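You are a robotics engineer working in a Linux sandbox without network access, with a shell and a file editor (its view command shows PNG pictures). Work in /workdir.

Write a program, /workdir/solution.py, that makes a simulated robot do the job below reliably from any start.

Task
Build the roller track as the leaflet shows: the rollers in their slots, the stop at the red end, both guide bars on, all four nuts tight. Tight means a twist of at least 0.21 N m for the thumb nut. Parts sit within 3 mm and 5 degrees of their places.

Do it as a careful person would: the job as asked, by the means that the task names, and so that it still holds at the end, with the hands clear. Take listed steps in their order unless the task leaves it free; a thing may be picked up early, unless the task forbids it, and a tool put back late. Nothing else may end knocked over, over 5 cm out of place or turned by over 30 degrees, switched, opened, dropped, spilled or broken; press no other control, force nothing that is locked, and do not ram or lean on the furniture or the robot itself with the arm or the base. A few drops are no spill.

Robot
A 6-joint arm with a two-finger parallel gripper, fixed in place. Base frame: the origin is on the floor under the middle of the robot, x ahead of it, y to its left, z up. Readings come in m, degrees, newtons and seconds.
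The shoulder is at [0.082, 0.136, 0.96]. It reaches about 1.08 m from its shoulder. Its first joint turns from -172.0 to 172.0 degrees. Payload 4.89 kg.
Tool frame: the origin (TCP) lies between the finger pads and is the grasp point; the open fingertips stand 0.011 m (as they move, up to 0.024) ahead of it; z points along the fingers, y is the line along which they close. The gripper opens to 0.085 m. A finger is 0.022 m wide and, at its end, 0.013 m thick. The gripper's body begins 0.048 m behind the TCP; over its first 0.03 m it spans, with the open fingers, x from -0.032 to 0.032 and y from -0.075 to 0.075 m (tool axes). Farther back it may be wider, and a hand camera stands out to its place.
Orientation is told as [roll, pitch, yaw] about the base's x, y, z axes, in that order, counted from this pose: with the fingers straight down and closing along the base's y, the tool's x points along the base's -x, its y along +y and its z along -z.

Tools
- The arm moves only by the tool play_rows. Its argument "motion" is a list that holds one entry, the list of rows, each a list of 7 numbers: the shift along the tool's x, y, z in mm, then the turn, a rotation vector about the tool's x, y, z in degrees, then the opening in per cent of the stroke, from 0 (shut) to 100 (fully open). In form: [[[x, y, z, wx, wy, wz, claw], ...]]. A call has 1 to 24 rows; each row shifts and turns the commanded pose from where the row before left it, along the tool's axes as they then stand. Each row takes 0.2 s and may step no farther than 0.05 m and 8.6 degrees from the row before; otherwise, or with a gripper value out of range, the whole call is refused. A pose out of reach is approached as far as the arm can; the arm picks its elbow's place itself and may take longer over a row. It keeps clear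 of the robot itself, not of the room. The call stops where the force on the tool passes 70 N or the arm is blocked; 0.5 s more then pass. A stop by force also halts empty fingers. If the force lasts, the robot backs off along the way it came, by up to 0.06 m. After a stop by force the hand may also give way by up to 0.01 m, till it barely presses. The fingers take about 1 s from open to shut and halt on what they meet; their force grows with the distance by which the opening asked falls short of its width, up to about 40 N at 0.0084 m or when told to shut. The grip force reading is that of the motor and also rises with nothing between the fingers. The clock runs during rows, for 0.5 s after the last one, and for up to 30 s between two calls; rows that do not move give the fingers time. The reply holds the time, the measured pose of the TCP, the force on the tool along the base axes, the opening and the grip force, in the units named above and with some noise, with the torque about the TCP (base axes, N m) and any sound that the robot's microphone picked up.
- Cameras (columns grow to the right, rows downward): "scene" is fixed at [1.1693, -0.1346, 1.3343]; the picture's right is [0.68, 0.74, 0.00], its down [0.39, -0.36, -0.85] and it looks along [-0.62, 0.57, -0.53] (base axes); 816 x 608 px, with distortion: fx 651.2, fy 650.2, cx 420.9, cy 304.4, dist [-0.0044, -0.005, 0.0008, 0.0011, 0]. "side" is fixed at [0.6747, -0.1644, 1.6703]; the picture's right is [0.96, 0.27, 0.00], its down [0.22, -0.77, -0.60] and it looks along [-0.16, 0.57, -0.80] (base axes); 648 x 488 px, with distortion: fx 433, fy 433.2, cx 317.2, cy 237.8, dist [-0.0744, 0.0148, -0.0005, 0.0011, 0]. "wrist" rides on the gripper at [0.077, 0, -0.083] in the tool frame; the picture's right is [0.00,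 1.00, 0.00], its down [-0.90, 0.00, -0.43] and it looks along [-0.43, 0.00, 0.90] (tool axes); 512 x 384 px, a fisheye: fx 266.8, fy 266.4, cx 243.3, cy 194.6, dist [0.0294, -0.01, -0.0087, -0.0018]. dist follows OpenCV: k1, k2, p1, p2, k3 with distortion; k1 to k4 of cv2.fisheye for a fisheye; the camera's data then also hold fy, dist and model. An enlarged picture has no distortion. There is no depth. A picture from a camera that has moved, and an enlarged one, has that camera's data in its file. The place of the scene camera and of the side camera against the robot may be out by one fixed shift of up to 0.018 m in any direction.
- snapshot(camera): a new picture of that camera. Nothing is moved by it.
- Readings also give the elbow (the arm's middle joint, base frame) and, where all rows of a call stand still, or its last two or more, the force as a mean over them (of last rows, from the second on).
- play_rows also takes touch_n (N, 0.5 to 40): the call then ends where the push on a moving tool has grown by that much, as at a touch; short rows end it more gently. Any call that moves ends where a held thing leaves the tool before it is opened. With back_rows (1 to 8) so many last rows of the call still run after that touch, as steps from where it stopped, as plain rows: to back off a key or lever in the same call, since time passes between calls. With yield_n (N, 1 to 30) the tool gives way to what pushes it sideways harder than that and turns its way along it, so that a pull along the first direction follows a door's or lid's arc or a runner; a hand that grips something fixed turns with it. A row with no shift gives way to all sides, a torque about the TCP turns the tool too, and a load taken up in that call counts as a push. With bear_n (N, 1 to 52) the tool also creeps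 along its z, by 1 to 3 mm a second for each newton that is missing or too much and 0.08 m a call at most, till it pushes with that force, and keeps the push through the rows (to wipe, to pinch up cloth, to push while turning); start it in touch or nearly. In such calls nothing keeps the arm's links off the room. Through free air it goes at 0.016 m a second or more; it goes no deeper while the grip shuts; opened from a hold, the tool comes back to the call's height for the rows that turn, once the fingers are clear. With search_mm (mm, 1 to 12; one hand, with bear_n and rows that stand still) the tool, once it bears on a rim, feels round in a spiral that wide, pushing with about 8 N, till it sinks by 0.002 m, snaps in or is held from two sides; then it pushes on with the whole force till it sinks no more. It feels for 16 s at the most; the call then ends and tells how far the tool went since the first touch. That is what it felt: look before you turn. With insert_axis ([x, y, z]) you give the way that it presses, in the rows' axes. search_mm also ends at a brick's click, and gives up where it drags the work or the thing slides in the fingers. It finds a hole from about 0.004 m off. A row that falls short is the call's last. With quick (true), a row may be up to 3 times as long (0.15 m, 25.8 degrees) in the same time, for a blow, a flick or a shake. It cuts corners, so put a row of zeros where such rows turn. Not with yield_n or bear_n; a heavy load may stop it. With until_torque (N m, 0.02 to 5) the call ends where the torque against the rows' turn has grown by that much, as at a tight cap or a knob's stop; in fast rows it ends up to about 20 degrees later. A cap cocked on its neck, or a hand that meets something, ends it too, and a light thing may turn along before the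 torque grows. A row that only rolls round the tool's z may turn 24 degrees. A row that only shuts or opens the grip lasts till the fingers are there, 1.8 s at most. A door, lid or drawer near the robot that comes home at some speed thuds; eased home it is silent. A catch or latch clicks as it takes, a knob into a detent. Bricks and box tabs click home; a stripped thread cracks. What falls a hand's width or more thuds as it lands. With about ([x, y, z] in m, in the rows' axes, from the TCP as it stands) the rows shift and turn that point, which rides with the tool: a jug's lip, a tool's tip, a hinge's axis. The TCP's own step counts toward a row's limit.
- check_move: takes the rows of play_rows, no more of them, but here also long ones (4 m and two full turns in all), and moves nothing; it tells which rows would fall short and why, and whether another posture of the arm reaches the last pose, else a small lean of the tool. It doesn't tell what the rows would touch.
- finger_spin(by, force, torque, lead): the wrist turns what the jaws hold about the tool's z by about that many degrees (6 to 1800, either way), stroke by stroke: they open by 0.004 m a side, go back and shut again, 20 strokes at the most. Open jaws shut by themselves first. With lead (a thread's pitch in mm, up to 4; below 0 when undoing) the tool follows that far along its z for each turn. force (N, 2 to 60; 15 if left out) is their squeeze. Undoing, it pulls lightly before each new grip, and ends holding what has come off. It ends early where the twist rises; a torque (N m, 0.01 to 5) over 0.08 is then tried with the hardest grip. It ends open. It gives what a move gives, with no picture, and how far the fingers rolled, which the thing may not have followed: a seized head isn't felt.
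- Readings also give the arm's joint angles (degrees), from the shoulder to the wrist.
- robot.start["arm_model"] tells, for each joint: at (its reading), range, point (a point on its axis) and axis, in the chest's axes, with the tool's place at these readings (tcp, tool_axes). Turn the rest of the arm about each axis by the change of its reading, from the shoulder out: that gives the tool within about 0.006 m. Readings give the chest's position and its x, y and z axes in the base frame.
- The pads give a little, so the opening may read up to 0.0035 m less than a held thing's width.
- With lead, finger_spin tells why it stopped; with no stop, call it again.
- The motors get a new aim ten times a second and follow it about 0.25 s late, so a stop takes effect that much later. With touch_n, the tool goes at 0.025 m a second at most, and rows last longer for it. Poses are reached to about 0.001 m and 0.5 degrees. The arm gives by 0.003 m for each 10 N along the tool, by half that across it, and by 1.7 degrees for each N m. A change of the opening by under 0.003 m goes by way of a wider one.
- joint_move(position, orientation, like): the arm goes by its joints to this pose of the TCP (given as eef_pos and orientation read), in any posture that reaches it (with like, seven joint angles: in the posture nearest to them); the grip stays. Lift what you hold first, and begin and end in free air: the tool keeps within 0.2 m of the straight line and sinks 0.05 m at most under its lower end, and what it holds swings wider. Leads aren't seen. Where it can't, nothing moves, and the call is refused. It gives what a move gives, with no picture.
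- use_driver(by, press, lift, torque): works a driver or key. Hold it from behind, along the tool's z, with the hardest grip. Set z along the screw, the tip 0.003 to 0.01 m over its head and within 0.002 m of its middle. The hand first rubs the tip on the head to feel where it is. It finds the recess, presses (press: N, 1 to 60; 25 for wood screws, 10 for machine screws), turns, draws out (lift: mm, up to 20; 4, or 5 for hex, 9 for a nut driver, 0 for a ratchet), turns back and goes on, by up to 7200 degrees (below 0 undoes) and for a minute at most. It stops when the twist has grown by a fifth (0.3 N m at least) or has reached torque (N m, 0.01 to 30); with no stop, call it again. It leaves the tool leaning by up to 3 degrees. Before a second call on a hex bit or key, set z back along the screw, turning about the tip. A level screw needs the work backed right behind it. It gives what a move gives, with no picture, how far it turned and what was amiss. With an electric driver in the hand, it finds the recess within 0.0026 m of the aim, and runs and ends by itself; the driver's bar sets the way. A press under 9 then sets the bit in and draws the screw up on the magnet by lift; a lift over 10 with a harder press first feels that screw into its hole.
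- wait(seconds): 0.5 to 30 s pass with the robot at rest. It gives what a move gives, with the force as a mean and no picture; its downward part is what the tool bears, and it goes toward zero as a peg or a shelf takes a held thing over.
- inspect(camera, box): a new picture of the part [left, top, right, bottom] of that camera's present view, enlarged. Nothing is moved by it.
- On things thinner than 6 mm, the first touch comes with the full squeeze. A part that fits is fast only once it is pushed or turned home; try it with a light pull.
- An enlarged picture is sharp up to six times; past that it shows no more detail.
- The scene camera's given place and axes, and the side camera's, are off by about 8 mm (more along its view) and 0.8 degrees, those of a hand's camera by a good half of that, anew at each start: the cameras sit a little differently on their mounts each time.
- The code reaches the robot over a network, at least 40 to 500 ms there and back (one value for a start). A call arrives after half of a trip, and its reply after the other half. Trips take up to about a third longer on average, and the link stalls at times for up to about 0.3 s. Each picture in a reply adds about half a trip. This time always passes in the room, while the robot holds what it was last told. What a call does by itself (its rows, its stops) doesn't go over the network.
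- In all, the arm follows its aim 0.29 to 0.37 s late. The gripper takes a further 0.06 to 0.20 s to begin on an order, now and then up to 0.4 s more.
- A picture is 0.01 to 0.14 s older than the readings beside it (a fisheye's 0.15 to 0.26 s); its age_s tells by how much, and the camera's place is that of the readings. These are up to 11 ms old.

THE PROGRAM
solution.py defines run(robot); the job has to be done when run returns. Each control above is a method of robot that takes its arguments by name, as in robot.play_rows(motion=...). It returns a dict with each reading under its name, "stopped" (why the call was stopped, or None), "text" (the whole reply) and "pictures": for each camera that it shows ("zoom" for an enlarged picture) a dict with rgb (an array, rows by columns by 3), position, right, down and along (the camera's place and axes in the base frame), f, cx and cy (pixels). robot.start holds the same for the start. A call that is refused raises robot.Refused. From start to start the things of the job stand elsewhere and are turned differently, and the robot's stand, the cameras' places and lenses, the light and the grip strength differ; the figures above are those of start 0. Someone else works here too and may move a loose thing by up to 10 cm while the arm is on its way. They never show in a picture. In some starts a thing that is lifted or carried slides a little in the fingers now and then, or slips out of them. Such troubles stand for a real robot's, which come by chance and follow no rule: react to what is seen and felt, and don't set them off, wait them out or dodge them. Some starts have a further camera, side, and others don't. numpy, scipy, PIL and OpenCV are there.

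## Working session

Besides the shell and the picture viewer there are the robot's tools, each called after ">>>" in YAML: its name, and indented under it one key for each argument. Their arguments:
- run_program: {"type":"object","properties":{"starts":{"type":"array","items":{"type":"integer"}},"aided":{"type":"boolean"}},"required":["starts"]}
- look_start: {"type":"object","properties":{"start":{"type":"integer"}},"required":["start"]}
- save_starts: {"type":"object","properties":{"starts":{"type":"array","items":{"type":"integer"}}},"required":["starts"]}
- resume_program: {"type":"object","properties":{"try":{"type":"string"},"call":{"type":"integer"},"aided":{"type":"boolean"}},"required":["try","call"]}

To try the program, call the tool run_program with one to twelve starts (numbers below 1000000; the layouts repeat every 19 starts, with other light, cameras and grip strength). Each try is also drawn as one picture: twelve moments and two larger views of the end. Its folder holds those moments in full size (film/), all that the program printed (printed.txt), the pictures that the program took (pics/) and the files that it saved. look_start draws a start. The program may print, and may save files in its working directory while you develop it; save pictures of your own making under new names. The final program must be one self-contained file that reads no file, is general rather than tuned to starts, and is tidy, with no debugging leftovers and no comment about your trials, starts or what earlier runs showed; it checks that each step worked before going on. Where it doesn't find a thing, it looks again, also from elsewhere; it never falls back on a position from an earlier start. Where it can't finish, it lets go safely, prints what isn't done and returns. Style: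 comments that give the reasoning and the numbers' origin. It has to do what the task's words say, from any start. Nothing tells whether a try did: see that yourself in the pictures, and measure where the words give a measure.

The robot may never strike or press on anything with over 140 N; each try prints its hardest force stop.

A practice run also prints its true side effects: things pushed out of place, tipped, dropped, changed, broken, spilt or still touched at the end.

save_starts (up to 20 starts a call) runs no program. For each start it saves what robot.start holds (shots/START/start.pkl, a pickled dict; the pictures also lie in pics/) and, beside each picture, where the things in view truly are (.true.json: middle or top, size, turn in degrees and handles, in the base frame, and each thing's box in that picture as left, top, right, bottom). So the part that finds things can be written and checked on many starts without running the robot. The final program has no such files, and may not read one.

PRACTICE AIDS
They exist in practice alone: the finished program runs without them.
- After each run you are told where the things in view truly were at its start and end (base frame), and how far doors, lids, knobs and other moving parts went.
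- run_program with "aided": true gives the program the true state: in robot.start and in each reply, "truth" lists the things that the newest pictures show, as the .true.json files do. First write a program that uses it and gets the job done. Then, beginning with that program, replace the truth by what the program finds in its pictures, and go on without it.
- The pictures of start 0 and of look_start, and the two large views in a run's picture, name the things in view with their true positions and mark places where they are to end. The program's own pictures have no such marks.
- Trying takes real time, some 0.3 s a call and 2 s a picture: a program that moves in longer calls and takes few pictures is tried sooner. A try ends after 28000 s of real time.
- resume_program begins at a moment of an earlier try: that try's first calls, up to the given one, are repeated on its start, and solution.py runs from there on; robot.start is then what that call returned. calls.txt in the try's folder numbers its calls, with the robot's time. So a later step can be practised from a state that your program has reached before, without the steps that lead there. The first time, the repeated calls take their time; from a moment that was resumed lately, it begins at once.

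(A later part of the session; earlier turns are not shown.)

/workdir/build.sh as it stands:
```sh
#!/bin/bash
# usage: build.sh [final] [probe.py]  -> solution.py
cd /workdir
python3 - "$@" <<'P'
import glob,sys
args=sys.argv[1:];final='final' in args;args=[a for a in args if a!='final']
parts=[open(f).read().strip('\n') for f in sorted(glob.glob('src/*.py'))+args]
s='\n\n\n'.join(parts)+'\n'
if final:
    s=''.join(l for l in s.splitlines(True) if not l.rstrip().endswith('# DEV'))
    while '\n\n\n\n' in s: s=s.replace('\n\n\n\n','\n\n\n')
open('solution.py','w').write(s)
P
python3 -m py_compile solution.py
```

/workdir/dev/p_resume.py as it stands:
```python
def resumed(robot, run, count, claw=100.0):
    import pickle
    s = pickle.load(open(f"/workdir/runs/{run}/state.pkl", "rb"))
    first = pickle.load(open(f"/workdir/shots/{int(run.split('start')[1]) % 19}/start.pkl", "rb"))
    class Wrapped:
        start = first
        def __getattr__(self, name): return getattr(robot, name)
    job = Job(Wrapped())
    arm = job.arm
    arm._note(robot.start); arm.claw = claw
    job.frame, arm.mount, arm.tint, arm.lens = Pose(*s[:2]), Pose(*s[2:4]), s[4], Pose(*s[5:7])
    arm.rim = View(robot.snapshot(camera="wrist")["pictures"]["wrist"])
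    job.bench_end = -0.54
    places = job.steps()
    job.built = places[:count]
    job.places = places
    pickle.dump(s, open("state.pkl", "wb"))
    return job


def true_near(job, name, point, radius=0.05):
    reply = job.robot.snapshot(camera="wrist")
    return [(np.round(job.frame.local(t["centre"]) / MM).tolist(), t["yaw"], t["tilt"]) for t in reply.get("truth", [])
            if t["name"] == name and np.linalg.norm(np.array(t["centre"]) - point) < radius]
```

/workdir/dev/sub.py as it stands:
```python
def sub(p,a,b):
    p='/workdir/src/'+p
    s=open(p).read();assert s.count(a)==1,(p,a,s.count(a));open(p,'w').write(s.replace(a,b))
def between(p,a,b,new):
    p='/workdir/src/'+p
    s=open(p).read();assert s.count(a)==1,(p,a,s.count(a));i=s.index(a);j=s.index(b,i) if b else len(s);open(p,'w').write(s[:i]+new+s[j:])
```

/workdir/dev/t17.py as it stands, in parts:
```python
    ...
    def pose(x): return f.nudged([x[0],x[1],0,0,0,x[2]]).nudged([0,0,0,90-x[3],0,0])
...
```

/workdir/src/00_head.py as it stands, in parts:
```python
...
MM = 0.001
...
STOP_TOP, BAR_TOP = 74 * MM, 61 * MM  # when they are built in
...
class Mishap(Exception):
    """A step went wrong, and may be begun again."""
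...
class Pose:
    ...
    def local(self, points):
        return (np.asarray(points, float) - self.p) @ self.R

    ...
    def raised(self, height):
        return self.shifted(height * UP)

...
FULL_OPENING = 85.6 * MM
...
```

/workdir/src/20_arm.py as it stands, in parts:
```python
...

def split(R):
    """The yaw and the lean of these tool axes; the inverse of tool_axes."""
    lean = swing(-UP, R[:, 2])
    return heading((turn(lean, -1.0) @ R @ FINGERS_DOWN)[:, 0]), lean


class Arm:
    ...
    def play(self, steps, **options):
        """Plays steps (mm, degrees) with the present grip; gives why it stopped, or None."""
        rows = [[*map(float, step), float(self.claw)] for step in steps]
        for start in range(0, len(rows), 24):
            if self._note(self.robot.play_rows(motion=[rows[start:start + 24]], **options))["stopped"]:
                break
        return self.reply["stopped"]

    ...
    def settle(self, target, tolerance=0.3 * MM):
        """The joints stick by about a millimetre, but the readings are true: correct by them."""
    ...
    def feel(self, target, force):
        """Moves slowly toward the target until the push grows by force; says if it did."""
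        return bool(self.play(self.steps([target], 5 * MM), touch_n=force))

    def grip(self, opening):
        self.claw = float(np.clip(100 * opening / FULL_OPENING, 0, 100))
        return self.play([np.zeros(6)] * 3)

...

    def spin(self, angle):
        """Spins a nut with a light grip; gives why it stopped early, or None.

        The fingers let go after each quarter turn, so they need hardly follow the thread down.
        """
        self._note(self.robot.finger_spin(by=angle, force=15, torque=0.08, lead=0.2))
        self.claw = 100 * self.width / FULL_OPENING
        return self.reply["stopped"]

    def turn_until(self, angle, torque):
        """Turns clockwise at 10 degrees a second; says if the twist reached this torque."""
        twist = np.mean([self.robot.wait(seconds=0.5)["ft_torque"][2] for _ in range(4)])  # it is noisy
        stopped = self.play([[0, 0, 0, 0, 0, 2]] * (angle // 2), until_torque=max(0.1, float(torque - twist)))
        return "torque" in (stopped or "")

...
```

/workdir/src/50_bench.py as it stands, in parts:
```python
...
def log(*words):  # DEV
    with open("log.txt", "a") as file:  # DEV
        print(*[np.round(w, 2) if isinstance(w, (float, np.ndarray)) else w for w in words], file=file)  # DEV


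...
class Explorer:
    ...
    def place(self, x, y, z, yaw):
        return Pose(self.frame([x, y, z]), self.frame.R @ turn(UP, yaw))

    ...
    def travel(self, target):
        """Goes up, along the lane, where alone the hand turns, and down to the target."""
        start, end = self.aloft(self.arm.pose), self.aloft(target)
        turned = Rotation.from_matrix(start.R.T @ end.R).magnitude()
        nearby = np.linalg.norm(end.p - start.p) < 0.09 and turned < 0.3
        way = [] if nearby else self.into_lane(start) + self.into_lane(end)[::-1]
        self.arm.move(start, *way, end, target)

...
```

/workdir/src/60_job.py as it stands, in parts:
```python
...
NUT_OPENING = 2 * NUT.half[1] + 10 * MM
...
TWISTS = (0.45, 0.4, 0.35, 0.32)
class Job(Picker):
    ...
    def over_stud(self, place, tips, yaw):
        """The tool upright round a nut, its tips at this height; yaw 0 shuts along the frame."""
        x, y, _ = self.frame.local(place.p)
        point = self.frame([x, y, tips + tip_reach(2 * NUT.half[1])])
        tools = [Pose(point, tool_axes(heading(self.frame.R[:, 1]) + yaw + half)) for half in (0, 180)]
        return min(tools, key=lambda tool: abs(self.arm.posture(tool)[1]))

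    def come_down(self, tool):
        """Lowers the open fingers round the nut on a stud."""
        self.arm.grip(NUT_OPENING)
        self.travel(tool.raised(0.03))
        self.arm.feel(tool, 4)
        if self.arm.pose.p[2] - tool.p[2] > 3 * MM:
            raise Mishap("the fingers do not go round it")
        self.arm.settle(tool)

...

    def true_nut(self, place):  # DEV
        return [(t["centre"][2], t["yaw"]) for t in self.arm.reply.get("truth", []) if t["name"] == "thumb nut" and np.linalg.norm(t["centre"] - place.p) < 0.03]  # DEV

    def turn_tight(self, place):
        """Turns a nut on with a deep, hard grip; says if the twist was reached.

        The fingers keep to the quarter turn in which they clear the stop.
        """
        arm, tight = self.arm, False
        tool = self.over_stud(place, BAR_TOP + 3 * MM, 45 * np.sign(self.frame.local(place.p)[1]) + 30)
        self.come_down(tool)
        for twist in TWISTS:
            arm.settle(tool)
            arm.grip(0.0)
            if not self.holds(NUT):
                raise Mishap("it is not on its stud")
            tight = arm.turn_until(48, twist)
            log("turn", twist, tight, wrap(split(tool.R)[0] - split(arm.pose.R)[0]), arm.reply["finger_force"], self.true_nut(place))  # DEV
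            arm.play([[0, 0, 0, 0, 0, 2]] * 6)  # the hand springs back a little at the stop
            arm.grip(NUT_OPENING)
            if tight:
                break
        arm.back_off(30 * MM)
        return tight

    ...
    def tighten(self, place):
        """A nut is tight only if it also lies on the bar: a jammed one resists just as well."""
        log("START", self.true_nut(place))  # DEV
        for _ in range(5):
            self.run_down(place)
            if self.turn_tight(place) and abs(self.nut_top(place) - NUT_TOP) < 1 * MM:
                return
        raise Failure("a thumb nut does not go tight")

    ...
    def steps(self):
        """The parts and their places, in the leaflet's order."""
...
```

>>> run_program:
  starts: [6,18,15,21,24,26]
  aided: true

```text
start 6: the program ran to its end; ended at 1989 s after 830 calls; force stops 0; side effects: none; picture: runs/032_start6/film.png
truly, at the start (base frame, m): track roller middle [0.059, 0.68, 0.766], turned -33.0 degrees; track roller middle [0.106, 0.649, 0.766], turned -33.0 degrees; track roller middle [0.153, 0.618, 0.766], turned -33.0 degrees; track roller middle [0.258, 0.552, 0.752], turned -46.0 degrees; track roller middle [0.547, 0.191, 0.766], turned -41.0 degrees; track roller middle [0.589, 0.154, 0.766], turned -41.0 degrees; track roller middle [0.631, 0.117, 0.766], turned -41.0 degrees; track roller middle [0.759, 0.063, 0.752], turned 125.0 degrees; end stop middle [0.291, 0.75, 0.761], turned 36.0 degrees; guide bar middle [0.567, 0.492, 0.748], turned -42.0 degrees; guide bar middle [0.498, 0.455, 0.748], turned -48.0 degrees; thumb nut middle [0.664, 0.274, 0.749], turned -139.0 degrees; thumb nut middle [0.75, 0.229, 0.749], turned -130.0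 degrees; thumb nut middle [0.795, 0.278, 0.749], turned -94.0 degrees; thumb nut middle [0.744, 0.326, 0.749], turned -151.0 degrees; roller holder middle [0.129, 0.633, 0.755], turned -33.0 degrees
truly, at the end (base frame, m): track roller middle [0.259, 0.499, 0.776], turned -45.0 degrees; track roller middle [0.29, 0.466, 0.776], turned -45.0 degrees; track roller middle [0.321, 0.435, 0.776], turned -45.0 degrees; track roller middle [0.354, 0.403, 0.776], turned -45.0 degrees; track roller middle [0.386, 0.371, 0.776], turned -45.0 degrees; track roller middle [0.417, 0.34, 0.776], turned -45.0 degrees; track roller middle [0.449, 0.307, 0.776], turned -45.0 degrees; track roller middle [0.481, 0.275, 0.776], turned 135.0 degrees; end stop middle [0.513, 0.244, 0.793], turned -45.0 degrees; guide bar middle [0.321, 0.307, 0.793], turned -45.0 degrees; guide bar middle [0.45, 0.436, 0.793], turned -45.0 degrees; thumb nut middle [0.561, 0.324, 0.81], turned 180.0 degrees; thumb nut middle [0.432, 0.196, 0.81], turned 114.0 degrees; thumb nut middle [0.21, 0.418, 0.81], turned -130.0 degrees; thumb nut middle [0.338, 0.547, 0.81], turned 177.0 degrees; roller holder middle [0.61, 0.135, 0.755], turned -41.0 degrees

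start 18: the program ran to its end; ended at 2229 s after 824 calls; force stops 0; side effects: none; picture: runs/032_start18/film.png
truly, at the start (base frame, m): track roller middle [0.159, 0.752, 0.766], turned -52.0 degrees; track roller middle [0.193, 0.708, 0.766], turned -52.0 degrees; track roller middle [0.228, 0.664, 0.766], turned -52.0 degrees; track roller middle [0.262, 0.619, 0.766], turned -52.0 degrees; track roller middle [0.616, 0.245, 0.766], turned -33.0 degrees; track roller middle [0.663, 0.214, 0.766], turned -33.0 degrees; track roller middle [0.71, 0.184, 0.766], turned -33.0 degrees; track roller middle [0.875, 0.161, 0.752], turned 133.0 degrees; end stop middle [0.401, 0.816, 0.761], turned 107.0 degrees; guide bar middle [0.634, 0.59, 0.748], turned -47.0 degrees; guide bar middle [0.539, 0.566, 0.748], turned -42.0 degrees; thumb nut middle [0.729, 0.419, 0.749], turned 138.0 degrees; thumb nut middle [0.816, 0.335, 0.749], turned -113.0 degrees; thumb nut middle [0.842, 0.425, 0.749], turned -9.0 degrees; thumb nut middle [0.905, 0.478, 0.749], turned 34.0 degrees; roller holder middle [0.687, 0.199, 0.755], turned -33.0 degrees
truly, at the end (base frame, m): track roller middle [0.329, 0.569, 0.776], turned -45.0 degrees; track roller middle [0.361, 0.538, 0.776], turned -45.0 degrees; track roller middle [0.393, 0.506, 0.776], turned -45.0 degrees; track roller middle [0.423, 0.473, 0.776], turned -45.0 degrees; track roller middle [0.455, 0.442, 0.776], turned -45.0 degrees; track roller middle [0.488, 0.411, 0.776], turned -45.0 degrees; track roller middle [0.519, 0.379, 0.776], turned -45.0 degrees; track roller middle [0.553, 0.347, 0.776], turned 135.0 degrees; end stop middle [0.584, 0.316, 0.793], turned 135.0 degrees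; guide bar middle [0.391, 0.378, 0.793], turned -45.0 degrees; guide bar middle [0.52, 0.507, 0.793], turned -45.0 degrees; thumb nut middle [0.632, 0.395, 0.81], turned 69.0 degrees; thumb nut middle [0.503, 0.266, 0.81], turned 132.0 degrees; thumb nut middle [0.409, 0.618, 0.81], turned -49.0 degrees; thumb nut middle [0.28, 0.489, 0.81], turned -5.0 degrees; roller holder middle [0.687, 0.199, 0.755], turned -33.0 degrees

start 15: the program ran to its end; ended at 2491 s after 1008 calls; force stops 1, the hardest at 70 N; side effects: none; picture: runs/032_start15/film.png
truly, at the start (base frame, m): track roller middle [0.0, 0.641, 0.766], turned -34.0 degrees; track roller middle [0.046, 0.609, 0.766], turned -34.0 degrees; track roller middle [0.092, 0.578, 0.766], turned -34.0 degrees; track roller middle [0.138, 0.546, 0.766], turned -34.0 degrees; track roller middle [0.477, 0.209, 0.766], turned -48.0 degrees; track roller middle [0.515, 0.168, 0.766], turned -48.0 degrees; track roller middle [0.553, 0.127, 0.766], turned -48.0 degrees; track roller middle [0.591, 0.085, 0.766], turned -48.0 degrees; end stop middle [0.22, 0.825, 0.761], turned 75.0 degrees; guide bar middle [0.471, 0.577, 0.748], turned 132.0 degrees; guide bar middle [0.391, 0.53, 0.748], turned 123.0 degrees; thumb nut middle [0.589, 0.346, 0.749], turned -111.0 degrees; thumb nut middle [0.668, 0.384, 0.749], turned -146.0 degrees; thumb nut middle [0.737, 0.408, 0.749], turned 59.0 degrees; thumb nut middle [0.69, 0.179, 0.749], turned 132.0 degrees; roller holder middle [0.069, 0.594, 0.755], turned -34.0 degrees
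truly, at the end (base frame, m): track roller middle [0.187, 0.499, 0.776], turned -45.0 degrees; track roller middle [0.219, 0.467, 0.776], turned -45.0 degrees; track roller middle [0.25, 0.435, 0.776], turned -45.0 degrees; track roller middle [0.282, 0.403, 0.776], turned -45.0 degrees; track roller middle [0.314, 0.371, 0.776], turned -45.0 degrees; track roller middle [0.346, 0.339, 0.776], turned -45.0 degrees; track roller middle [0.377, 0.307, 0.776], turned -45.0 degrees; track roller middle [0.41, 0.276, 0.776], turned -45.0 degrees; end stop middle [0.442, 0.245, 0.793], turned 135.0 degrees; guide bar middle [0.249, 0.307, 0.793], turned 135.0 degrees; guide bar middle [0.378, 0.436, 0.793], turned 135.0 degrees; thumb nut middle [0.49, 0.324, 0.81], turned -156.0 degrees; thumb nut middle [0.139, 0.418, 0.81], turned 119.0 degrees; thumb nut middle [0.268, 0.547, 0.81], turned 27.0 degrees; thumb nut middle [0.362, 0.196, 0.81], turned 26.0 degrees; roller holder middle [0.534, 0.147, 0.755], turned -48.0 degrees
Beginning again with a end stop: stopped in row 9: the held thing left the tool; the commanded pose is now the measured one
Beginning again with a thumb nut: stopped in row 6: the held thing left the tool; the commanded pose is now the measured one
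Beginning again with a thumb nut: stopped in row 1: the held thing left the tool; the commanded pose is now the measured one
solution.py:1367: UserWarning: Gimbal lock detected. Setting third angle to zero since it is not possible to uniquely determine all angles.
  located = self.locate(kind, rough)
solution.py:1371: UserWarning: Gimbal lock detected. Setting third angle to zero since it is not possible to uniquely determine all angles.
  if not self.pick(lying, rough, view):

start 21: the program ran to its end; ended at 2103 s after 786 calls; force stops 0; side effects: none; picture: runs/032_start21/film.png
truly, at the start (base frame, m): track roller middle [0.118, 0.794, 0.752], turned 144.0 degrees; track roller middle [0.186, 0.702, 0.766], turned -49.0 degrees; track roller middle [0.223, 0.66, 0.766], turned -49.0 degrees; track roller middle [0.281, 0.577, 0.752], turned -40.0 degrees; track roller middle [0.681, 0.241, 0.766], turned -43.0 degrees; track roller middle [0.722, 0.203, 0.766], turned -43.0 degrees; track roller middle [0.763, 0.165, 0.766], turned -43.0 degrees; track roller middle [0.804, 0.127, 0.766], turned -43.0 degrees; end stop middle [0.446, 0.847, 0.761], turned -16.0 degrees; guide bar middle [0.598, 0.61, 0.748], turned 139.0 degrees; guide bar middle [0.532, 0.552, 0.748], turned -50.0 degrees; thumb nut middle [0.709, 0.372, 0.749], turned -108.0 degrees; thumb nut middle [0.848, 0.347, 0.749], turned -178.0 degrees; thumb nut middle [0.78, 0.428, 0.749], turned -30.0 degrees; thumb nut middle [0.907, 0.226, 0.749], turned -130.0 degrees; roller holder middle [0.743, 0.184, 0.755], turned -43.0 degrees
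truly, at the end (base frame, m): track roller middle [0.328, 0.568, 0.776], turned 135.0 degrees; track roller middle [0.36, 0.537, 0.776], turned -45.0 degrees; track roller middle [0.392, 0.504, 0.776], turned -45.0 degrees; track roller middle [0.424, 0.473, 0.776], turned -45.0 degrees; track roller middle [0.455, 0.441, 0.776], turned -45.0 degrees; track roller middle [0.487, 0.409, 0.776], turned -45.0 degrees; track roller middle [0.519, 0.378, 0.776], turned -45.0 degrees; track roller middle [0.55, 0.345, 0.776], turned -45.0 degrees; end stop middle [0.583, 0.315, 0.793], turned -45.0 degrees; guide bar middle [0.391, 0.378, 0.793], turned 135.0 degrees; guide bar middle [0.519, 0.506, 0.793], turned -45.0 degrees; thumb nut middle [0.632, 0.395, 0.81], turned -163.0 degrees; thumb nut middle [0.409, 0.618, 0.81], turned 146.0 degrees; thumb nut middle [0.503, 0.266, 0.81], turned -147.0 degrees; thumb nut middle [0.28, 0.489, 0.81], turned -172.0 degrees; roller holder middle [0.743, 0.184, 0.755], turned -43.0 degrees

start 24: the program ran to its end; ended at 1939 s after 766 calls; force stops 1, the hardest at 70 N; side effects: none; picture: runs/032_start24/film.png
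truly, at the start (base frame, m): track roller middle [0.039, 0.694, 0.752], turned 126.0 degrees; track roller middle [0.09, 0.596, 0.766], turned -45.0 degrees; track roller middle [0.129, 0.557, 0.766], turned -45.0 degrees; track roller middle [0.169, 0.517, 0.766], turned -45.0 degrees; track roller middle [0.573, 0.134, 0.766], turned -53.0 degrees; track roller middle [0.607, 0.089, 0.766], turned -53.0 degrees; track roller middle [0.641, 0.045, 0.766], turned -53.0 degrees; track roller middle [0.674, 0.0, 0.766], turned -53.0 degrees; end stop middle [0.273, 0.806, 0.761], turned 167.0 degrees; guide bar middle [0.449, 0.553, 0.748], turned -44.0 degrees; guide bar middle [0.421, 0.462, 0.748], turned -45.0 degrees; thumb nut middle [0.708, 0.3, 0.749], turned -27.0 degrees; thumb nut middle [0.728, 0.183, 0.749], turned -90.0 degrees; thumb nut middle [0.632, 0.37, 0.749], turned -68.0 degrees; thumb nut middle [0.777, 0.248, 0.749], turned -88.0 degrees; leaflet middle [0.56, 0.662, 0.873], turned -50.0 degrees
truly, at the end (base frame, m): track roller middle [0.221, 0.462, 0.776], turned 135.0 degrees; track roller middle [0.253, 0.431, 0.776], turned -45.0 degrees; track roller middle [0.286, 0.399, 0.776], turned -45.0 degrees; track roller middle [0.317, 0.367, 0.776], turned -45.0 degrees; track roller middle [0.349, 0.335, 0.776], turned -45.0 degrees; track roller middle [0.381, 0.304, 0.776], turned -45.0 degrees; track roller middle [0.413, 0.272, 0.776], turned -45.0 degrees; track roller middle [0.445, 0.24, 0.776], turned -45.0 degrees; end stop middle [0.477, 0.209, 0.793], turned 135.0 degrees; guide bar middle [0.285, 0.272, 0.793], turned -45.0 degrees; guide bar middle [0.414, 0.401, 0.793], turned -45.0 degrees; thumb nut middle [0.303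, 0.512, 0.81], turned -64.0 degrees; thumb nut middle [0.397, 0.16, 0.81], turned 160.0 degrees; thumb nut middle [0.526, 0.289, 0.81], turned -100.0 degrees; thumb nut middle [0.174, 0.383, 0.81], turned -126.0 degrees; roller holder middle [0.624, 0.067, 0.755], turned -53.0 degrees

start 26: the program ran to its end; ended at 1991 s after 831 calls; force stops 0; side effects: none; picture: runs/032_start26/film.png
truly, at the start (base frame, m): track roller middle [0.081, 0.815, 0.766], turned -45.0 degrees; track roller middle [0.121, 0.776, 0.766], turned -45.0 degrees; track roller middle [0.16, 0.736, 0.766], turned -45.0 degrees; track roller middle [0.2, 0.697, 0.766], turned -45.0 degrees; track roller middle [0.54, 0.286, 0.766], turned -43.0 degrees; track roller middle [0.581, 0.247, 0.766], turned -43.0 degrees; track roller middle [0.622, 0.209, 0.766], turned -43.0 degrees; track roller middle [0.663, 0.171, 0.766], turned -43.0 degrees; end stop middle [0.291, 0.943, 0.761], turned -59.0 degrees; guide bar middle [0.538, 0.574, 0.748], turned -44.0 degrees; guide bar middle [0.442, 0.566, 0.748], turned -49.0 degrees; thumb nut middle [0.614, 0.405, 0.749], turned -136.0 degrees; thumb nut middle [0.727, 0.365, 0.749], turned 14.0 degrees; thumb nut middle [0.758, 0.556, 0.749], turned -149.0 degrees; thumb nut middle [0.797, 0.304, 0.749], turned -1.0 degrees
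truly, at the end (base frame, m): track roller middle [0.223, 0.604, 0.776], turned -45.0 degrees; track roller middle [0.254, 0.573, 0.776], turned -45.0 degrees; track roller middle [0.286, 0.541, 0.776], turned -45.0 degrees; track roller middle [0.318, 0.509, 0.776], turned -45.0 degrees; track roller middle [0.351, 0.477, 0.776], turned -45.0 degrees; track roller middle [0.381, 0.445, 0.776], turned -45.0 degrees; track roller middle [0.413, 0.414, 0.776], turned -45.0 degrees; track roller middle [0.444, 0.381, 0.776], turned -45.0 degrees; end stop middle [0.477, 0.35, 0.793], turned -45.0 degrees; guide bar middle [0.285, 0.413, 0.793], turned -45.0 degrees; guide bar middle [0.414, 0.541, 0.793], turned -45.0 degrees; thumb nut middle [0.526, 0.43, 0.81], turned -177.0 degrees; thumb nut middle [0.397, 0.302, 0.81], turned -117.0 degrees; thumb nut middle [0.303, 0.653, 0.81], turned 175.0 degrees; thumb nut middle [0.174, 0.524, 0.81], turned -35.0 degrees; roller holder middle [0.602, 0.228, 0.755], turned -43.0 degrees
Beginning again with a thumb nut: it has slid, and its ring does not tell which way
Beginning again with a thumb nut: it has slid, and its ring does not tell which way
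```

```bash
cd /workdir; dev/lg.sh runs/032_*; grep -n -B6 -A3 FORCE runs/032_start15/log.txt runs/032_start24/log.txt | cut -c1-220
```

```text
== runs/032_start15 built 15 top/turns/past 79.1/47+23/32 79.0/47+20/30 79.2/47+19/? 79.1/47+19/31 grip 20.8
#1 FORCE ['build' 'find_frame' 'feel_bench_height' 'feel' 'play' '_note'] 56.1 | agree 0.55 | #1 survey [8 1 2 4]  | #1 seat [0.6 0.21 3.81] | #2 seat [0.17 -0.35 8.77] | #2 search [0.67 0.29 0.77] | #8 seat [0.08 -0.39 8.6] | #8 search [0.51 1.03 0.4] | #9 MISHAP stopped in row 9: the held thing left the tool; th [-295.6 92.1 151.3] [179.6 0.3 -149.6] 0.0 482.9 | #9 survey [0 2 2 4]  | #11 seat [0.27 0.1 28.99] | #11 search [0.41 -0.18 1.09] | #12 seat [0.47 -0.23 6.2] | #12 search [1.11 0.13 -0.8] | #13 seat [-0.54 -0.12 5.9] | #13 search [1.37 0.24 -1.5] | #14 MISHAP stopped in row 6: the held thing left the tool; th [241.0 259.7 82.9] [179.6 -0.1 -89.9] 0.4 1394.3 | #14 survey [0 0 0 1]  | #14 take [0.66 0.67 -11.64] | #14 seat [0.44 -0.35 2.8] | #14 search [-1.54 1.77 -4.1] | #15 survey [0 0 0 0]  | #15 SET DOWN [266.7 300.0 9.0] [0.0 0.0 -90.0] [266.7 284.7 29.5] [180.0 -50.0 90.0] | #15 MISHAP stopped in row 1: the held thing left the tool; th [261.7 314.6 79.1] [-179.9 24.9 -74.9] 0.0 1912.5 | #15 survey [0 0 0 0]  | #15 survey [0 0 0 0]  | #15 SET DOWN [266.7 241.8 9.0] [0.0 0.0 -90.0] [266.7 226.8 29.1] [-180.0 -50.0 90.0] | #15 SET DOWN [281.5 198.2 9.0] [0.0 0.0 0.0] [297.1 198.2 29.7] [180.0 -50.0 180.0] | #15 SET DOWN [251.9 198.2 9.0] [0.0 0.0 0.0] [262.6 198.2 23.0] [180.0 -50.0 180.0] | #15 seat [-0.61 0.84 6.9] | #15 search [1.01 0.06 0.2]
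== runs/032_start18 built 15 top/turns/past 79.0/33/38 78.9/47+3/39 78.8/48+1/41 79.0/43/40 grip 34.5
agree 0.57 | #1 survey [8 1 2 4]  | #8 take [-0.18 -0.08 -11.45] | #8 take [0.65 0.09 -10.88] | #8 take [-0.14 0.04 -12.1] | #8 take [-0.85 -0.59 -13.09] | #8 seat [0.7 0.09 2.23] | #8 sits roller [3.8 -1.1 -3.2] [-0.0 -1.2 0.0] | #11 seat [-1.02 1.2 25.97] | #11 search [-0.1 -0.28 0.17]
== runs/032_start21 built 15 top/turns/past 79.0/47+0/40 79.3/36/42 79.1/22/35 79.1/30/42 grip 31.8
agree 0.67 | #1 survey [8 1 2 4]  | #11 drag [ 2.5 27.89 0. ] [ 2.67 27.73 0.1 ] [-1.5 | #12 seat [0.21 0.28 2.4] | #12 search [0.21 0.85 -0.4] | #13 seat [0.51 0.64 6.1] | #13 search [0.09 1.21 -0.8] | #15 seat [0.76 -0.51 6.8] | #15 search [-0.37 0.9 0.0]
== runs/032_start24 built 15 top/turns/past 79.3/47+26/33 78.8/30/35 79.0/47+21/36 79.2/47+23/37 grip 23.8
agree 0.65 | #1 survey [8 1 2 4]  | #11 drag [-0.09 23. 0. ] [ 0.47 22.66 0.1 ] [-2.4 | #12 FORCE ['build' 'build_in' 'tighten' 'run_down' 'spin' '_note'] 878.5 | #14 seat [-0.9 -0.37 7.0] | #14 search [0.38 0.9 -0.0] | #15 seat [0.27 0.58 5.8] | #15 search [0.13 1.14 -0.2]
== runs/032_start26 built 15 top/turns/past 78.9/32/41 78.8/32/42 78.7/29/35 78.8/30/35 grip 37.8
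agree 0.66 | #1 survey [8 1 2 4]  | #8 seat [-0.27 -0.61 5.51] | #8 search [0.16 -0.19 0.41] | #11 drag [ 2.14 27.92 0. ] [ 1.97 28.87 -0.41] [-2.5 | #13 in hand [-6.3 0.5 18.3] [-179.9 0.1 -135.3] 26.9 was [0.1 -0.0 18.3 -179.9 0.1] | #13 MISHAP it has slid and its ring does not tell which way [155.4 -91.1 122.9] [179.9 -0.1 -165.1] 26.9 951.5 | #13 SET DOWN [296.3 140.0 9.0] [0.0 0.0 90.0] [296.3 140.1 27.3] [-180.0 -0.1 -90.0] | #13 survey [0 0 0 3]  | #15 MISHAP it has slid and its ring does not tell which way [-157.9 -90.6 122.2] [-179.9 -0.1 -90.0] 26.9 1637.3 | #15 SET DOWN [-103.7 169.1 9.0] [0.0 0.0 90.0] [-103.7 169.5 27.8] [-180.0 -0.1 -90.0] | #15 survey [0 0 0 1] 
== runs/032_start6 built 15 top/turns/past 78.9/36/41 79.0/48+47+48+47+42/41 79.0/30/33 78.9/30/36 grip 36.4
agree 0.56 | #1 survey [8 1 2 4]  | #9 seat [0.52 0.39 2.16] | #11 drag [ 0.94 17.98 0. ] [ 0.19 15.14 -0.08] [-2.  | #15 seat [-0.4 0.89 6.2] | #15 search [0.02 0.18 -0.2]
runs/032_start15/log.txt:1:FORCE ['build', 'find_frame', 'feel_bench_height', 'feel', 'play', '_note'] 56.1
runs/032_start15/log.txt-2-frame [313.7 372.0 739.9] [0.0 0.0 -45.0] mount [-0.1 0.7 4.9] [0.1 0.3 0.1] 0.55
runs/032_start15/log.txt-3-survey [8, 1, 2, 4] end -0.54 [-17.4 406.1 133.5] [64.0 0.0 0.2]
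runs/032_start15/log.txt-4-  trial True 0.01 0.27
--
runs/032_start24/log.txt-143-shows nut [-0.4 0.3 0.0] [0.0 0.0 0.0]
runs/032_start24/log.txt-144-START [(0.816, -67.0)]
runs/032_start24/log.txt-145-spin [ 0.7   0.33 -0.88] -44.6 450.0 None [(0.815, -155.0)]
runs/032_start24/log.txt-146-spin [ 0.41  0.47 -1.68] -134.4 450.0 None [(0.813, 117.0)]
runs/032_start24/log.txt-147-spin [ 1.12  0.47 -0.08] -44.2 450.0 None [(0.812, 29.0)]
runs/032_start24/log.txt-148-spin [ 0.56  0.61 -0.28] -134.0 450.0 None [(0.811, -60.0)]
runs/032_start24/log.txt:149:FORCE ['build', 'build_in', 'tighten', 'run_down', 'spin', '_note'] 878.5
runs/032_start24/log.txt-150-spin [-0.08 -0.02  3.22] 42.0 361.0 the force on the tool passed its limit at 70 N (the readings are from after the stop); the commanded pose is now the measured one [(0.81, -65.0)]
runs/032_start24/log.txt-151-turn 0.45 False 47.35 23.5 [(0.81, -91.0)]
runs/032_start24/log.txt-152-turn 0.4 True 26.65 23.6 [(0.81, -100.0)]
```

```bash
cd /workdir && cp dev/sol_032.py dev/sol_good.py; sed -n 34,46p runs/032_start15/calls.txt; ls runs/032_start15; grep -n -m1 -B12 -A14 finger_spin runs/032_start24/calls.txt; grep -c . runs/032_start24/calls.txt; grep -n -A14 "^START" runs/032_start6/log.txt | sed -n 14,40p | cut -c1-200
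```

```text
34 56.1 s play_rows
35 61.0 s play_rows
36 62.4 s play_rows
37 66.0 s play_rows
38 66.2 s snapshot
39 69.5 s play_rows
40 69.7 s snapshot
41 73.6 s play_rows
42 73.8 s snapshot
43 77.8 s play_rows
44 78.0 s snapshot
45 81.5 s play_rows
46 81.7 s snapshot
calls.txt
film
film.png
log.txt
pics
printed.txt
solution.py
state.pkl
401-401 653.5 s play_rows
402-402 655.0 s play_rows
403-403 657.1 s play_rows
404-404 657.2 s inspect
405-405 658.9 s play_rows
406-406 663.2 s play_rows
407-407 665.4 s play_rows
408-408 666.7 s play_rows
409-409 668.1 s play_rows
410-410 669.4 s play_rows
411-411 670.8 s play_rows
412-412 672.1 s play_rows
413:413 702.7 s finger_spin
414-414 704.0 s play_rows
415-415 705.4 s play_rows
416-416 706.7 s play_rows
417-417 708.1 s play_rows
418-418 709.4 s play_rows
419-419 740.6 s finger_spin
420-420 741.9 s play_rows
421-421 743.3 s play_rows
422-422 744.6 s play_rows
423-423 746.0 s play_rows
424-424 747.3 s play_rows
425-425 786.7 s finger_spin
426-426 788.1 s play_rows
427-427 789.4 s play_rows
766
169-ring 0.92 1.0
170-near [357.8 157.6 9.0] [0.0 0.0 45.0] grasp [0.0 0.0 18.4] [-180.0 0.0 -135.0] 40.0
--
178:START [(0.816, 155.0)]
179-spin [ 0.07 -0.26  0.24] -45.1 450.0 None [(0.815, 64.0)]
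180-spin [-0.07 -0.82  0.04] -134.9 450.0 None [(0.813, -26.0)]
181-spin [ 0.14 -0.05  0.84] -44.8 450.0 None [(0.812, -118.0)]
182-spin [-0.   -0.47 -0.26] -134.7 450.0 None [(0.811, 152.0)]
183-spin [ 0.35 -0.12  4.14] 18.1 19.0 the grip shut on nothing [(0.811, 138.0)]
184-turn 0.45 False 48.38 35.4 [(0.811, 89.0)]
185-turn 0.4 False 47.98 35.7 [(0.811, 30.0)]
186-turn 0.35 False 48.08 36.0 [(0.81, -31.0)]
187-turn 0.32 False 47.68 36.1 [(0.81, -91.0)]
188-spin [-0.57 -0.33 -0.26] -59.6 83.0 the twist at the wrist rose to the torque asked for [(0.81, 151.0)]
189-turn 0.45 True 42.98 35.6 [(0.81, 122.0)]
190-nut top 79.02 [(0.81, 114.0)]
191-BUILT thumb nut 1367.3
192-  nut 0 935 842 18
--
205:START [(0.816, -150.0)]
206-spin [-0.52 -0.24 -0.66] -45.1 450.0 None [(0.815, 120.0)]
207-spin [-0.31 -0.31 -0.06] 45.4 450.0 None [(0.813, 31.0)]
208-spin [-0.45 -0.45 -1.06] -44.8 450.0 None [(0.812, -59.0)]
209-spin [-0.02  0.54 -1.66] 45.2 450.0 None [(0.811, -149.0)]
210-spin [-0.09 -0.95 -1.06] 42.2 352.0 the twist at the wrist rose to the torque asked for [(0.81, -153.0)]
211-turn 0.45 True 30.68 35.7 [(0.81, 178.0)]
212-nut top 79.02 [(0.81, 177.0)]
```

```bash
cd /workdir && sed -n 28,35p runs/032_start15/calls.txt; cat > solution.py <<'P'
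def run(robot):
    print(robot.start["text"][:900])
P
```

```text
28 43.3 s inspect
29 45.4 s play_rows
30 46.6 s wait
31 46.8 s inspect
32 49.3 s play_rows
33 53.9 s play_rows
34 56.1 s play_rows
35 61.0 s play_rows
```

>>> resume_program:
  try: "032_start15"
  call: 34
  aided: true

```text
start 15: the program ran to its end; ended at 55 s after 0 calls; force stops 0; side effects: none; picture: runs/033_start15/film.png
truly, at the start (base frame, m): track roller middle [0.0, 0.641, 0.766], turned -34.0 degrees; track roller middle [0.046, 0.609, 0.766], turned -34.0 degrees; track roller middle [0.092, 0.578, 0.766], turned -34.0 degrees; track roller middle [0.138, 0.546, 0.766], turned -34.0 degrees; track roller middle [0.477, 0.209, 0.766], turned -48.0 degrees; track roller middle [0.515, 0.168, 0.766], turned -48.0 degrees; track roller middle [0.553, 0.127, 0.766], turned -48.0 degrees; track roller middle [0.591, 0.085, 0.766], turned -48.0 degrees; end stop middle [0.22, 0.825, 0.761], turned 75.0 degrees; guide bar middle [0.471, 0.577, 0.748], turned 132.0 degrees; guide bar middle [0.391, 0.53, 0.748], turned 123.0 degrees; thumb nut middle [0.589, 0.346, 0.749], turned -111.0 degrees; thumb nut middle [0.668, 0.384, 0.749], turned -146.0 degrees; thumb nut middle [0.737, 0.408, 0.749], turned 59.0 degrees; thumb nut middle [0.69, 0.179, 0.749], turned 132.0 degrees; roller holder middle [0.069, 0.594, 0.755], turned -34.0 degrees
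truly, at the end (base frame, m): track roller middle [0.0, 0.641, 0.766], turned -34.0 degrees; track roller middle [0.046, 0.609, 0.766], turned -34.0 degrees; track roller middle [0.092, 0.578, 0.766], turned -34.0 degrees; track roller middle [0.138, 0.546, 0.766], turned -34.0 degrees; track roller middle [0.477, 0.209, 0.766], turned -48.0 degrees; track roller middle [0.515, 0.168, 0.766], turned -48.0 degrees; track roller middle [0.553, 0.127, 0.766], turned -48.0 degrees; track roller middle [0.591, 0.085, 0.766], turned -48.0 degrees; end stop middle [0.22, 0.825, 0.761], turned 75.0 degrees; guide bar middle [0.471, 0.577, 0.748], turned 132.0 degrees; guide bar middle [0.391, 0.53, 0.748], turned 123.0 degrees; thumb nut middle [0.589, 0.346, 0.749], turned -111.0 degrees; thumb nut middle [0.668, 0.384, 0.749], turned -146.0 degrees; thumb nut middle [0.737, 0.408, 0.749], turned 59.0 degrees; thumb nut middle [0.69, 0.179, 0.749], turned 132.0 degrees; roller holder middle [0.534, 0.147, 0.755], turned -48.0 degrees
time_s: 55.3
eef_pos: [0.4399, 0.2431, 0.7959]
orientation: [0.3, 0.0, 44.8]
contact_force: [-1.0, -0.2, 1.4]
ft_torque: [0.0, -0.03, 0.02]
grip_width: 0.0
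finger_force: 17.2
joint angles: [15.2, 16.3, 0.0, 131.0, 147.1, 89.8, -29.6]
elbow: [0.1707, 0.0381, 1.3645]
joints allow a turn about the tool's z of: [200.0, -140.0]
chest position: [-0.0, -0.0, 0.96]
chest axes: [[1.0, 0.0, 0.0001], [0.0, 1.0, 0.0], [-0.0001, 0.0, 1.0]]
stopped in row 8: the force on the tool changed by as much as was asked; the commanded pose now lies on the row's line, as far along as the tool got
```

```bash
cd /workdir && python3 - <<'P'
import sys; sys.path.insert(0,'dev')
from sub import *
between('20_arm.py','    def spin(self, angle):','    def turn_until','''    def spin(self, opening, torque):
        """One quick clockwise stroke: shuts, turns, opens, turns back. Says if the twist stopped it."""
        rest, ahead = [np.zeros(6)] * 2, [np.array([0, 0, 0, 0, 0, STROKE / 3])] * 3
        self.claw = 0.0
        stopped = self.play(rest + ahead + rest, until_torque=torque)
        log("  stroke", stopped and stopped[:60], self.force, self.reply["ft_torque"], self.width / MM, self.reply["time_s"])  # DEV
        self.claw = 100 * opening / FULL_OPENING
        return self.play(rest + [-step for step in ahead if not stopped]) or stopped

''')
sub('20_arm.py','self.play(self.steps([target], 5 * MM), touch_n=force)','self.play(self.steps([target], 3 * MM), touch_n=force)')
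sub('20_arm.py','''def split(R):''','''STROKE = 72  # of a quick turn: three rows that roll as far as a row may


def split(R):''')
between('60_job.py','    def come_down(self, tool):','    def true_nut','''    def come_down(self, place):
        """Lowers the open fingers deep round the nut on a stud; gives the tool's pose there.

        A stroke from there keeps to the quarter turn in which the fingers clear the stop.
        """
        yaw = 45 * np.sign(self.frame.local(place.p)[1]) + STROKE / 2
        tool = self.over_stud(place, BAR_TOP + 3 * MM, yaw)
        self.arm.grip(NUT_OPENING)
        self.travel(tool.raised(0.03))
        self.arm.feel(tool, 4)
        if self.arm.pose.p[2] - tool.p[2] > 3 * MM:
            raise Mishap("the fingers do not go round it")
        return tool

    def run_down(self, tool):
        """Spins a nut down until it meets the bar; that takes six turns."""
        self.arm.settle(tool)
        for _ in range(7 * 360 // STROKE):
            if self.arm.spin(NUT_OPENING, 0.15):
                break
            log("spin", (self.arm.pose.p - tool.p) @ self.frame.R / MM, self.true_nut(tool))  # DEV

''')
between('60_job.py','    def turn_tight(self, place):','        for twist in TWISTS:','''    def turn_tight(self, tool):
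        """Turns a nut on slowly; says if the twist was reached."""
        arm, tight = self.arm, False
''')
sub('60_job.py','arm.reply["finger_force"], self.true_nut(place))','arm.reply["finger_force"], self.true_nut(tool))')
sub('60_job.py','''            self.run_down(place)
            if self.turn_tight(place) and''','''            tool = self.come_down(place)
            self.run_down(tool)
            if self.turn_tight(tool) and''')
P
cat > dev/p_nut.py <<'P'
def run(robot):
    job = resumed(robot, "032_start24", 11, 40.0); arm = job.arm
    job.tighten(job.places[11][1])
P
./build.sh dev/p_resume.py dev/p_nut.py
```

```text
(no output)
```

>>> resume_program:
  try: "032_start24"
  call: 404
  aided: true

```text
start 24: the program ran to its end; ended at 850 s after 87 calls; force stops 0; side effects: none; picture: runs/034_start24/film.png
truly, at the start (base frame, m): track roller middle [0.039, 0.694, 0.752], turned 126.0 degrees; track roller middle [0.09, 0.596, 0.766], turned -45.0 degrees; track roller middle [0.129, 0.557, 0.766], turned -45.0 degrees; track roller middle [0.169, 0.517, 0.766], turned -45.0 degrees; track roller middle [0.573, 0.134, 0.766], turned -53.0 degrees; track roller middle [0.607, 0.089, 0.766], turned -53.0 degrees; track roller middle [0.641, 0.045, 0.766], turned -53.0 degrees; track roller middle [0.674, 0.0, 0.766], turned -53.0 degrees; end stop middle [0.273, 0.806, 0.761], turned 167.0 degrees; guide bar middle [0.449, 0.553, 0.748], turned -44.0 degrees; guide bar middle [0.421, 0.462, 0.748], turned -45.0 degrees; thumb nut middle [0.708, 0.3, 0.749], turned -27.0 degrees; thumb nut middle [0.728, 0.183, 0.749], turned -90.0 degrees; thumb nut middle [0.632, 0.37, 0.749], turned -68.0 degrees; thumb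 nut middle [0.777, 0.248, 0.749], turned -88.0 degrees; leaflet middle [0.56, 0.662, 0.873], turned -50.0 degrees
truly, at the end (base frame, m): track roller middle [0.222, 0.463, 0.776], turned 135.0 degrees; track roller middle [0.253, 0.431, 0.776], turned -45.0 degrees; track roller middle [0.285, 0.399, 0.776], turned -45.0 degrees; track roller middle [0.318, 0.367, 0.776], turned -45.0 degrees; track roller middle [0.349, 0.335, 0.776], turned -45.0 degrees; track roller middle [0.38, 0.304, 0.776], turned -45.0 degrees; track roller middle [0.412, 0.272, 0.776], turned -45.0 degrees; track roller middle [0.445, 0.239, 0.776], turned -45.0 degrees; end stop middle [0.477, 0.208, 0.793], turned 135.0 degrees; guide bar middle [0.285, 0.271, 0.793], turned -45.0 degrees; guide bar middle [0.414, 0.401, 0.793], turned -45.0 degrees; thumb nut middle [0.708, 0.3, 0.749], turned -27.0 degrees; thumb nut middle [0.728, 0.183, 0.749], turned -90.0 degrees; thumb nut middle [0.526, 0.289, 0.81], turned -101.0 degrees; thumb nut middle [0.777, 0.248, 0.749], turned -88.0 degrees; roller holder middle [0.624, 0.067, 0.755], turned -53.0 degrees
```

```bash
cd /workdir && cut -c1-170 runs/034_start24/log.txt
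```

```text
START [(0.816, -67.0)]
  stroke None [ 2.85  1.46 -0.49] [-0.04, -0.06, 0.05] 27.1 675.0
spin [ 0.06 -0.59  0.02] [(0.816, -139.0)]
  stroke None [ 3.15  1.83 -0.01] [0.01, -0.05, 0.03] 27.9 679.5
spin [ 0.13 -0.38  0.02] [(0.816, 149.0)]
  stroke None [3.33 1.78 0.12] [-0.1, -0.11, 0.06] 27.5 684.3
spin [ 0.2  -0.3   0.22] [(0.815, 77.0)]
  stroke None [3.11 1.44 0.06] [0.01, 0.11, 0.02] 27.0 688.8
spin [-0.15 -0.23  0.42] [(0.815, 5.0)]
  stroke None [ 3.62  2.59 -0.38] [-0.01, 0.05, 0.02] 27.6 693.5
spin [-0.08 -0.45  0.12] [(0.815, -67.0)]
  stroke None [ 3.36  1.65 -0.08] [-0.14, -0.08, 0.02] 27.1 698.0
spin [0.27 0.05 0.52] [(0.815, -140.0)]
  stroke None [4.25 1.75 0.33] [0.02, 0.01, 0.01] 27.4 702.5
spin [ 0.13 -0.09  0.42] [(0.815, 149.0)]
  stroke None [3.88 1.66 0.03] [-0.01, 0.04, 0.0] 27.7 707.4
spin [ 0.06 -0.02  0.42] [(0.814, 76.0)]
  stroke None [3.27 1.55 0.  ] [-0.07, -0.26, 0.0] 27.2 711.9
spin [0.27 0.05 0.32] [(0.814, 5.0)]
  stroke None [ 4.02  1.51 -0.07] [0.09, 0.01, 0.04] 27.7 716.4
spin [-0.01 -0.23  0.32] [(0.814, -68.0)]
  stroke None [ 3.88  1.58 -0.21] [0.04, 0.03, 0.0] 26.8 721.3
spin [ 0.06 -0.45  0.42] [(0.814, -140.0)]
  stroke None [ 3.25  2.08 -0.05] [-0.03, 0.0, 0.04] 27.8 726.5
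spin [ 0.06 -0.16  0.52] [(0.814, 148.0)]
  stroke None [3.42 1.58 0.  ] [0.08, 0.05, 0.04] 27.5 731.2
spin [-0.22 -0.45  0.42] [(0.813, 76.0)]
  stroke None [ 3.89  1.51 -0.06] [0.01, 0.01, 0.03] 27.9 735.7
spin [-0.01 -0.09  0.62] [(0.813, 3.0)]
  stroke None [3.94 1.62 0.1 ] [0.02, -0.03, 0.04] 28.0 740.4
spin [-0.15  0.05  0.32] [(0.813, -69.0)]
  stroke None [ 3.    2.49 -0.1 ] [-0.02, -0.2, -0.01] 27.0 745.5
spin [ 0.98 -0.38  0.52] [(0.813, -140.0)]
  stroke None [-0.31  0.22  0.31] [-0.02, -0.05, 0.02] 28.0 750.0
spin [0.34 0.26 1.02] [(0.813, 148.0)]
  stroke None [4.   1.45 0.1 ] [0.01, 0.01, 0.01] 27.6 754.5
spin [ 0.2  -0.16  1.02] [(0.812, 76.0)]
  stroke None [ 4.02  1.83 -0.01] [0.03, 0.03, 0.01] 27.3 759.5
spin [-0.15 -0.09 -0.18] [(0.812, 4.0)]
  stroke None [ 3.64  1.56 -0.12] [0.0, 0.03, -0.01] 28.3 764.6
spin [-0.01  0.05  0.32] [(0.812, -69.0)]
  stroke None [3.74 1.45 0.08] [-0.03, 0.0, 0.01] 26.8 769.8
spin [-0.08 -0.16  0.32] [(0.812, -141.0)]
  stroke None [3.78 1.7  0.03] [-0.01, 0.02, 0.0] 28.0 774.6
spin [-0.01 -0.09  0.22] [(0.812, 147.0)]
  stroke None [3.44 2.17 0.3 ] [0.03, 0.05, 0.01] 27.6 779.7
spin [ 0.63 -0.45  0.22] [(0.811, 74.0)]
  stroke None [-0.42  0.34  0.22] [0.0, 0.01, -0.01] 27.6 784.4
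spin [ 0.34 -0.02  0.32] [(0.811, 2.0)]
  stroke None [ 0.22  0.27 -0.04] [0.03, -0.01, -0.01] 28.0 788.9
spin [-0.08 -0.45  0.12] [(0.811, -69.0)]
  stroke None [ 2.93  1.26 -0.24] [0.04, 0.02, 0.05] 26.5 793.4
spin [ 0.34 -0.02  0.92] [(0.811, -141.0)]
  stroke None [3.41 1.78 1.93] [0.01, 0.03, 0.02] 28.1 798.1
spin [-0.08 -0.73  0.42] [(0.811, 147.0)]
  stroke None [ 3.61  1.36 -0.04] [-0.01, -0.05, 0.01] 27.6 803.0
spin [-0.08 -0.02  0.42] [(0.81, 74.0)]
  stroke None [3.33 1.52 0.06] [-0.02, -0.04, 0.03] 27.4 807.9
spin [-0.15 -0.52  0.32] [(0.81, 2.0)]
  stroke None [ 2.2   4.17 -0.11] [0.04, -0.01, 0.1] 28.1 812.5
spin [ 0.06 -0.02  0.42] [(0.81, -69.0)]
  stroke stopped in row 4: the torque grew by the amount asked; the c [0.2 0.3 0.1] [0.01, 0.07, -0.16] 27.0 816.7
turn 0.45 True 33.65 24.1 [(0.81, -99.0)]
nut top 79.0 [(0.81, -101.0)]
```

```bash
cd /workdir
grep -n "end stop" runs/032_start15/log.txt | cut -c1-200; grep -n -B8 -A12 "MISHAP" runs/032_start15/log.txt | sed -n 1,24p | cut -c1-200; ls runs/032_start15/pics | grep png | sed -n 60,95p | tr '\n' ' '; grep -n " 48[0-9]\.\| 49[0-9]\.\| 5[0-3][0-9]\." runs/032_start15/calls.txt | grep -v play_rows
```

```text
87:locate end stop True [-380.3 257.7 21.0] [0.0 0.0 29.6] [-387.4 253.7 21.0] [0.0 0.0 29.8]
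94:locate end stop True [-365.5 230.8 21.0] [0.0 0.0 29.7] [-372.4 227.1 21.0] [0.0 0.0 29.8]
100:shows end stop 5077 1.0
101:BUILT end stop 561.6
110:shows end stop 3399 1.0
278:shows end stop 3376 1.0
83-search [0.51 1.03 0.4 ] [ 3.4 -1.1 -0.5] None
84-sits roller [1.3 -0.1 -2.3] [-0.0 -1.1 0.1]
85-BUILT roller 454.4
86-  trial True 0.0 0.08
87-locate end stop True [-380.3 257.7 21.0] [0.0 0.0 29.6] [-387.4 253.7 21.0] [0.0 0.0 29.8]
88-near [-387.1 253.9 21.2] [0.0 0.2 29.8] grasp [0.0 0.0 21.7] [180.0 0.0 180.0] 28.0
89-take: miss [ 0.56  0.63 -0.22] [ 0.  -1.1  0.4] None
90-lifted [-0.2 0.0 22.0] [180.0 -0.3 180.0] 15.8 20.7 [-0.13 -0.27 -1.32]
91:MISHAP stopped in row 9: the held thing left the tool; th [-295.6 92.1 151.3] [179.6 0.3 -149.6] 0.0 482.9
92-survey [0, 2, 2, 4] end -0.54 [-17.6 406.2 133.5] [64.0 0.0 0.2]
93-  trial True 0.0 0.11
94-locate end stop True [-365.5 230.8 21.0] [0.0 0.0 29.7] [-372.4 227.1 21.0] [0.0 0.0 29.8]
95-near [-372.3 227.2 21.2] [-0.0 0.0 29.7] grasp [0.0 0.0 21.7] [180.0 0.0 180.0] 28.0
96-take: miss [ 1.   -0.19  0.38] [-0.6 -0.5 -0.6] None
97-lifted [0.3 -0.0 22.6] [180.0 -0.1 180.0] 16.1 21.4 [ 0.18 -0.35 -1.21]
98-in hand [-0.1 -0.1 22.6] [-180.0 -0.2 179.9] 16.1
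99-seat [ 0.9  -0.    0.03] [ 0.8 -1.1  0.7] [-0.04 -0.05  0.08] touched
100-shows end stop 5077 1.0
101-BUILT end stop 561.6
102-shows roller 3047 1.0
103-shows roller 3059 1.0
--
177-BUILT thumb nut 1364.7
178-  nut 0 944 852 18
283_wrist.png 287_zoom.png 298_zoom.png 310_zoom.png 313_wrist.png 316_wrist.png 319_zoom.png 333_wrist.png 335_wrist.png 337_wrist.png 339_wrist.png 341_wrist.png 343_wrist.png 347_wrist.png 349_wrist.png 352_zoom.png 360_zoom.png 371_zoom.png 374_wrist.png 376_wrist.png 378_wrist.png 382_wrist.png 384_wrist.png 387_zoom.png 395_zoom.png 406_zoom.png 410_wrist.png 412_wrist.png 415_zoom.png 426_zoom.png 437_zoom.png 441_wrist.png 443_wrist.png 446_zoom.png 458_zoom.png 470_zoom.png 291:291 495.2 s snapshot
293:293 498.7 s snapshot
295:295 502.8 s snapshot
297:297 506.9 s snapshot
299:299 510.7 s snapshot
301:301 514.7 s snapshot
304:304 522.9 s snapshot
306:306 524.8 s snapshot
309:309 530.0 s inspect
```

```bash
cd /workdir && cat dev/mont.py; cd runs/032_start15/pics && python3 ../../../dev/mont.py /workdir/view/a.png 3 0.85 313_wrist.png 319_zoom.png 341_wrist.png 352_zoom.png 360_zoom.png 371_zoom.png
```

```text
import cv2,numpy as np,sys
def mont(files,cols,scale=1.0,labels=None):
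    ims=[cv2.imread(f) if isinstance(f,str) else f for f in files]
    h=max(i.shape[0] for i in ims);w=max(i.shape[1] for i in ims)
    h=int(h*scale);w=int(w*scale)
    rows=(len(ims)+cols-1)//cols
    out=np.zeros((rows*h,cols*w,3),np.uint8)
    for k,i in enumerate(ims):
        i=cv2.resize(i,(int(i.shape[1]*scale),int(i.shape[0]*scale)),interpolation=cv2.INTER_AREA if scale<1 else cv2.INTER_CUBIC)
        if labels: cv2.putText(i,str(labels[k]),(5,20),0,0.7,(0,255,255),2)
        out[(k//cols)*h:(k//cols)*h+i.shape[0],(k%cols)*w:(k%cols)*w+i.shape[1]]=i
    return out
if __name__=='__main__':
    cv2.imwrite(sys.argv[1],mont(sys.argv[4:],int(sys.argv[2]),float(sys.argv[3]),[f.split('/')[-1][:-4] for f in sys.argv[4:]]))
```

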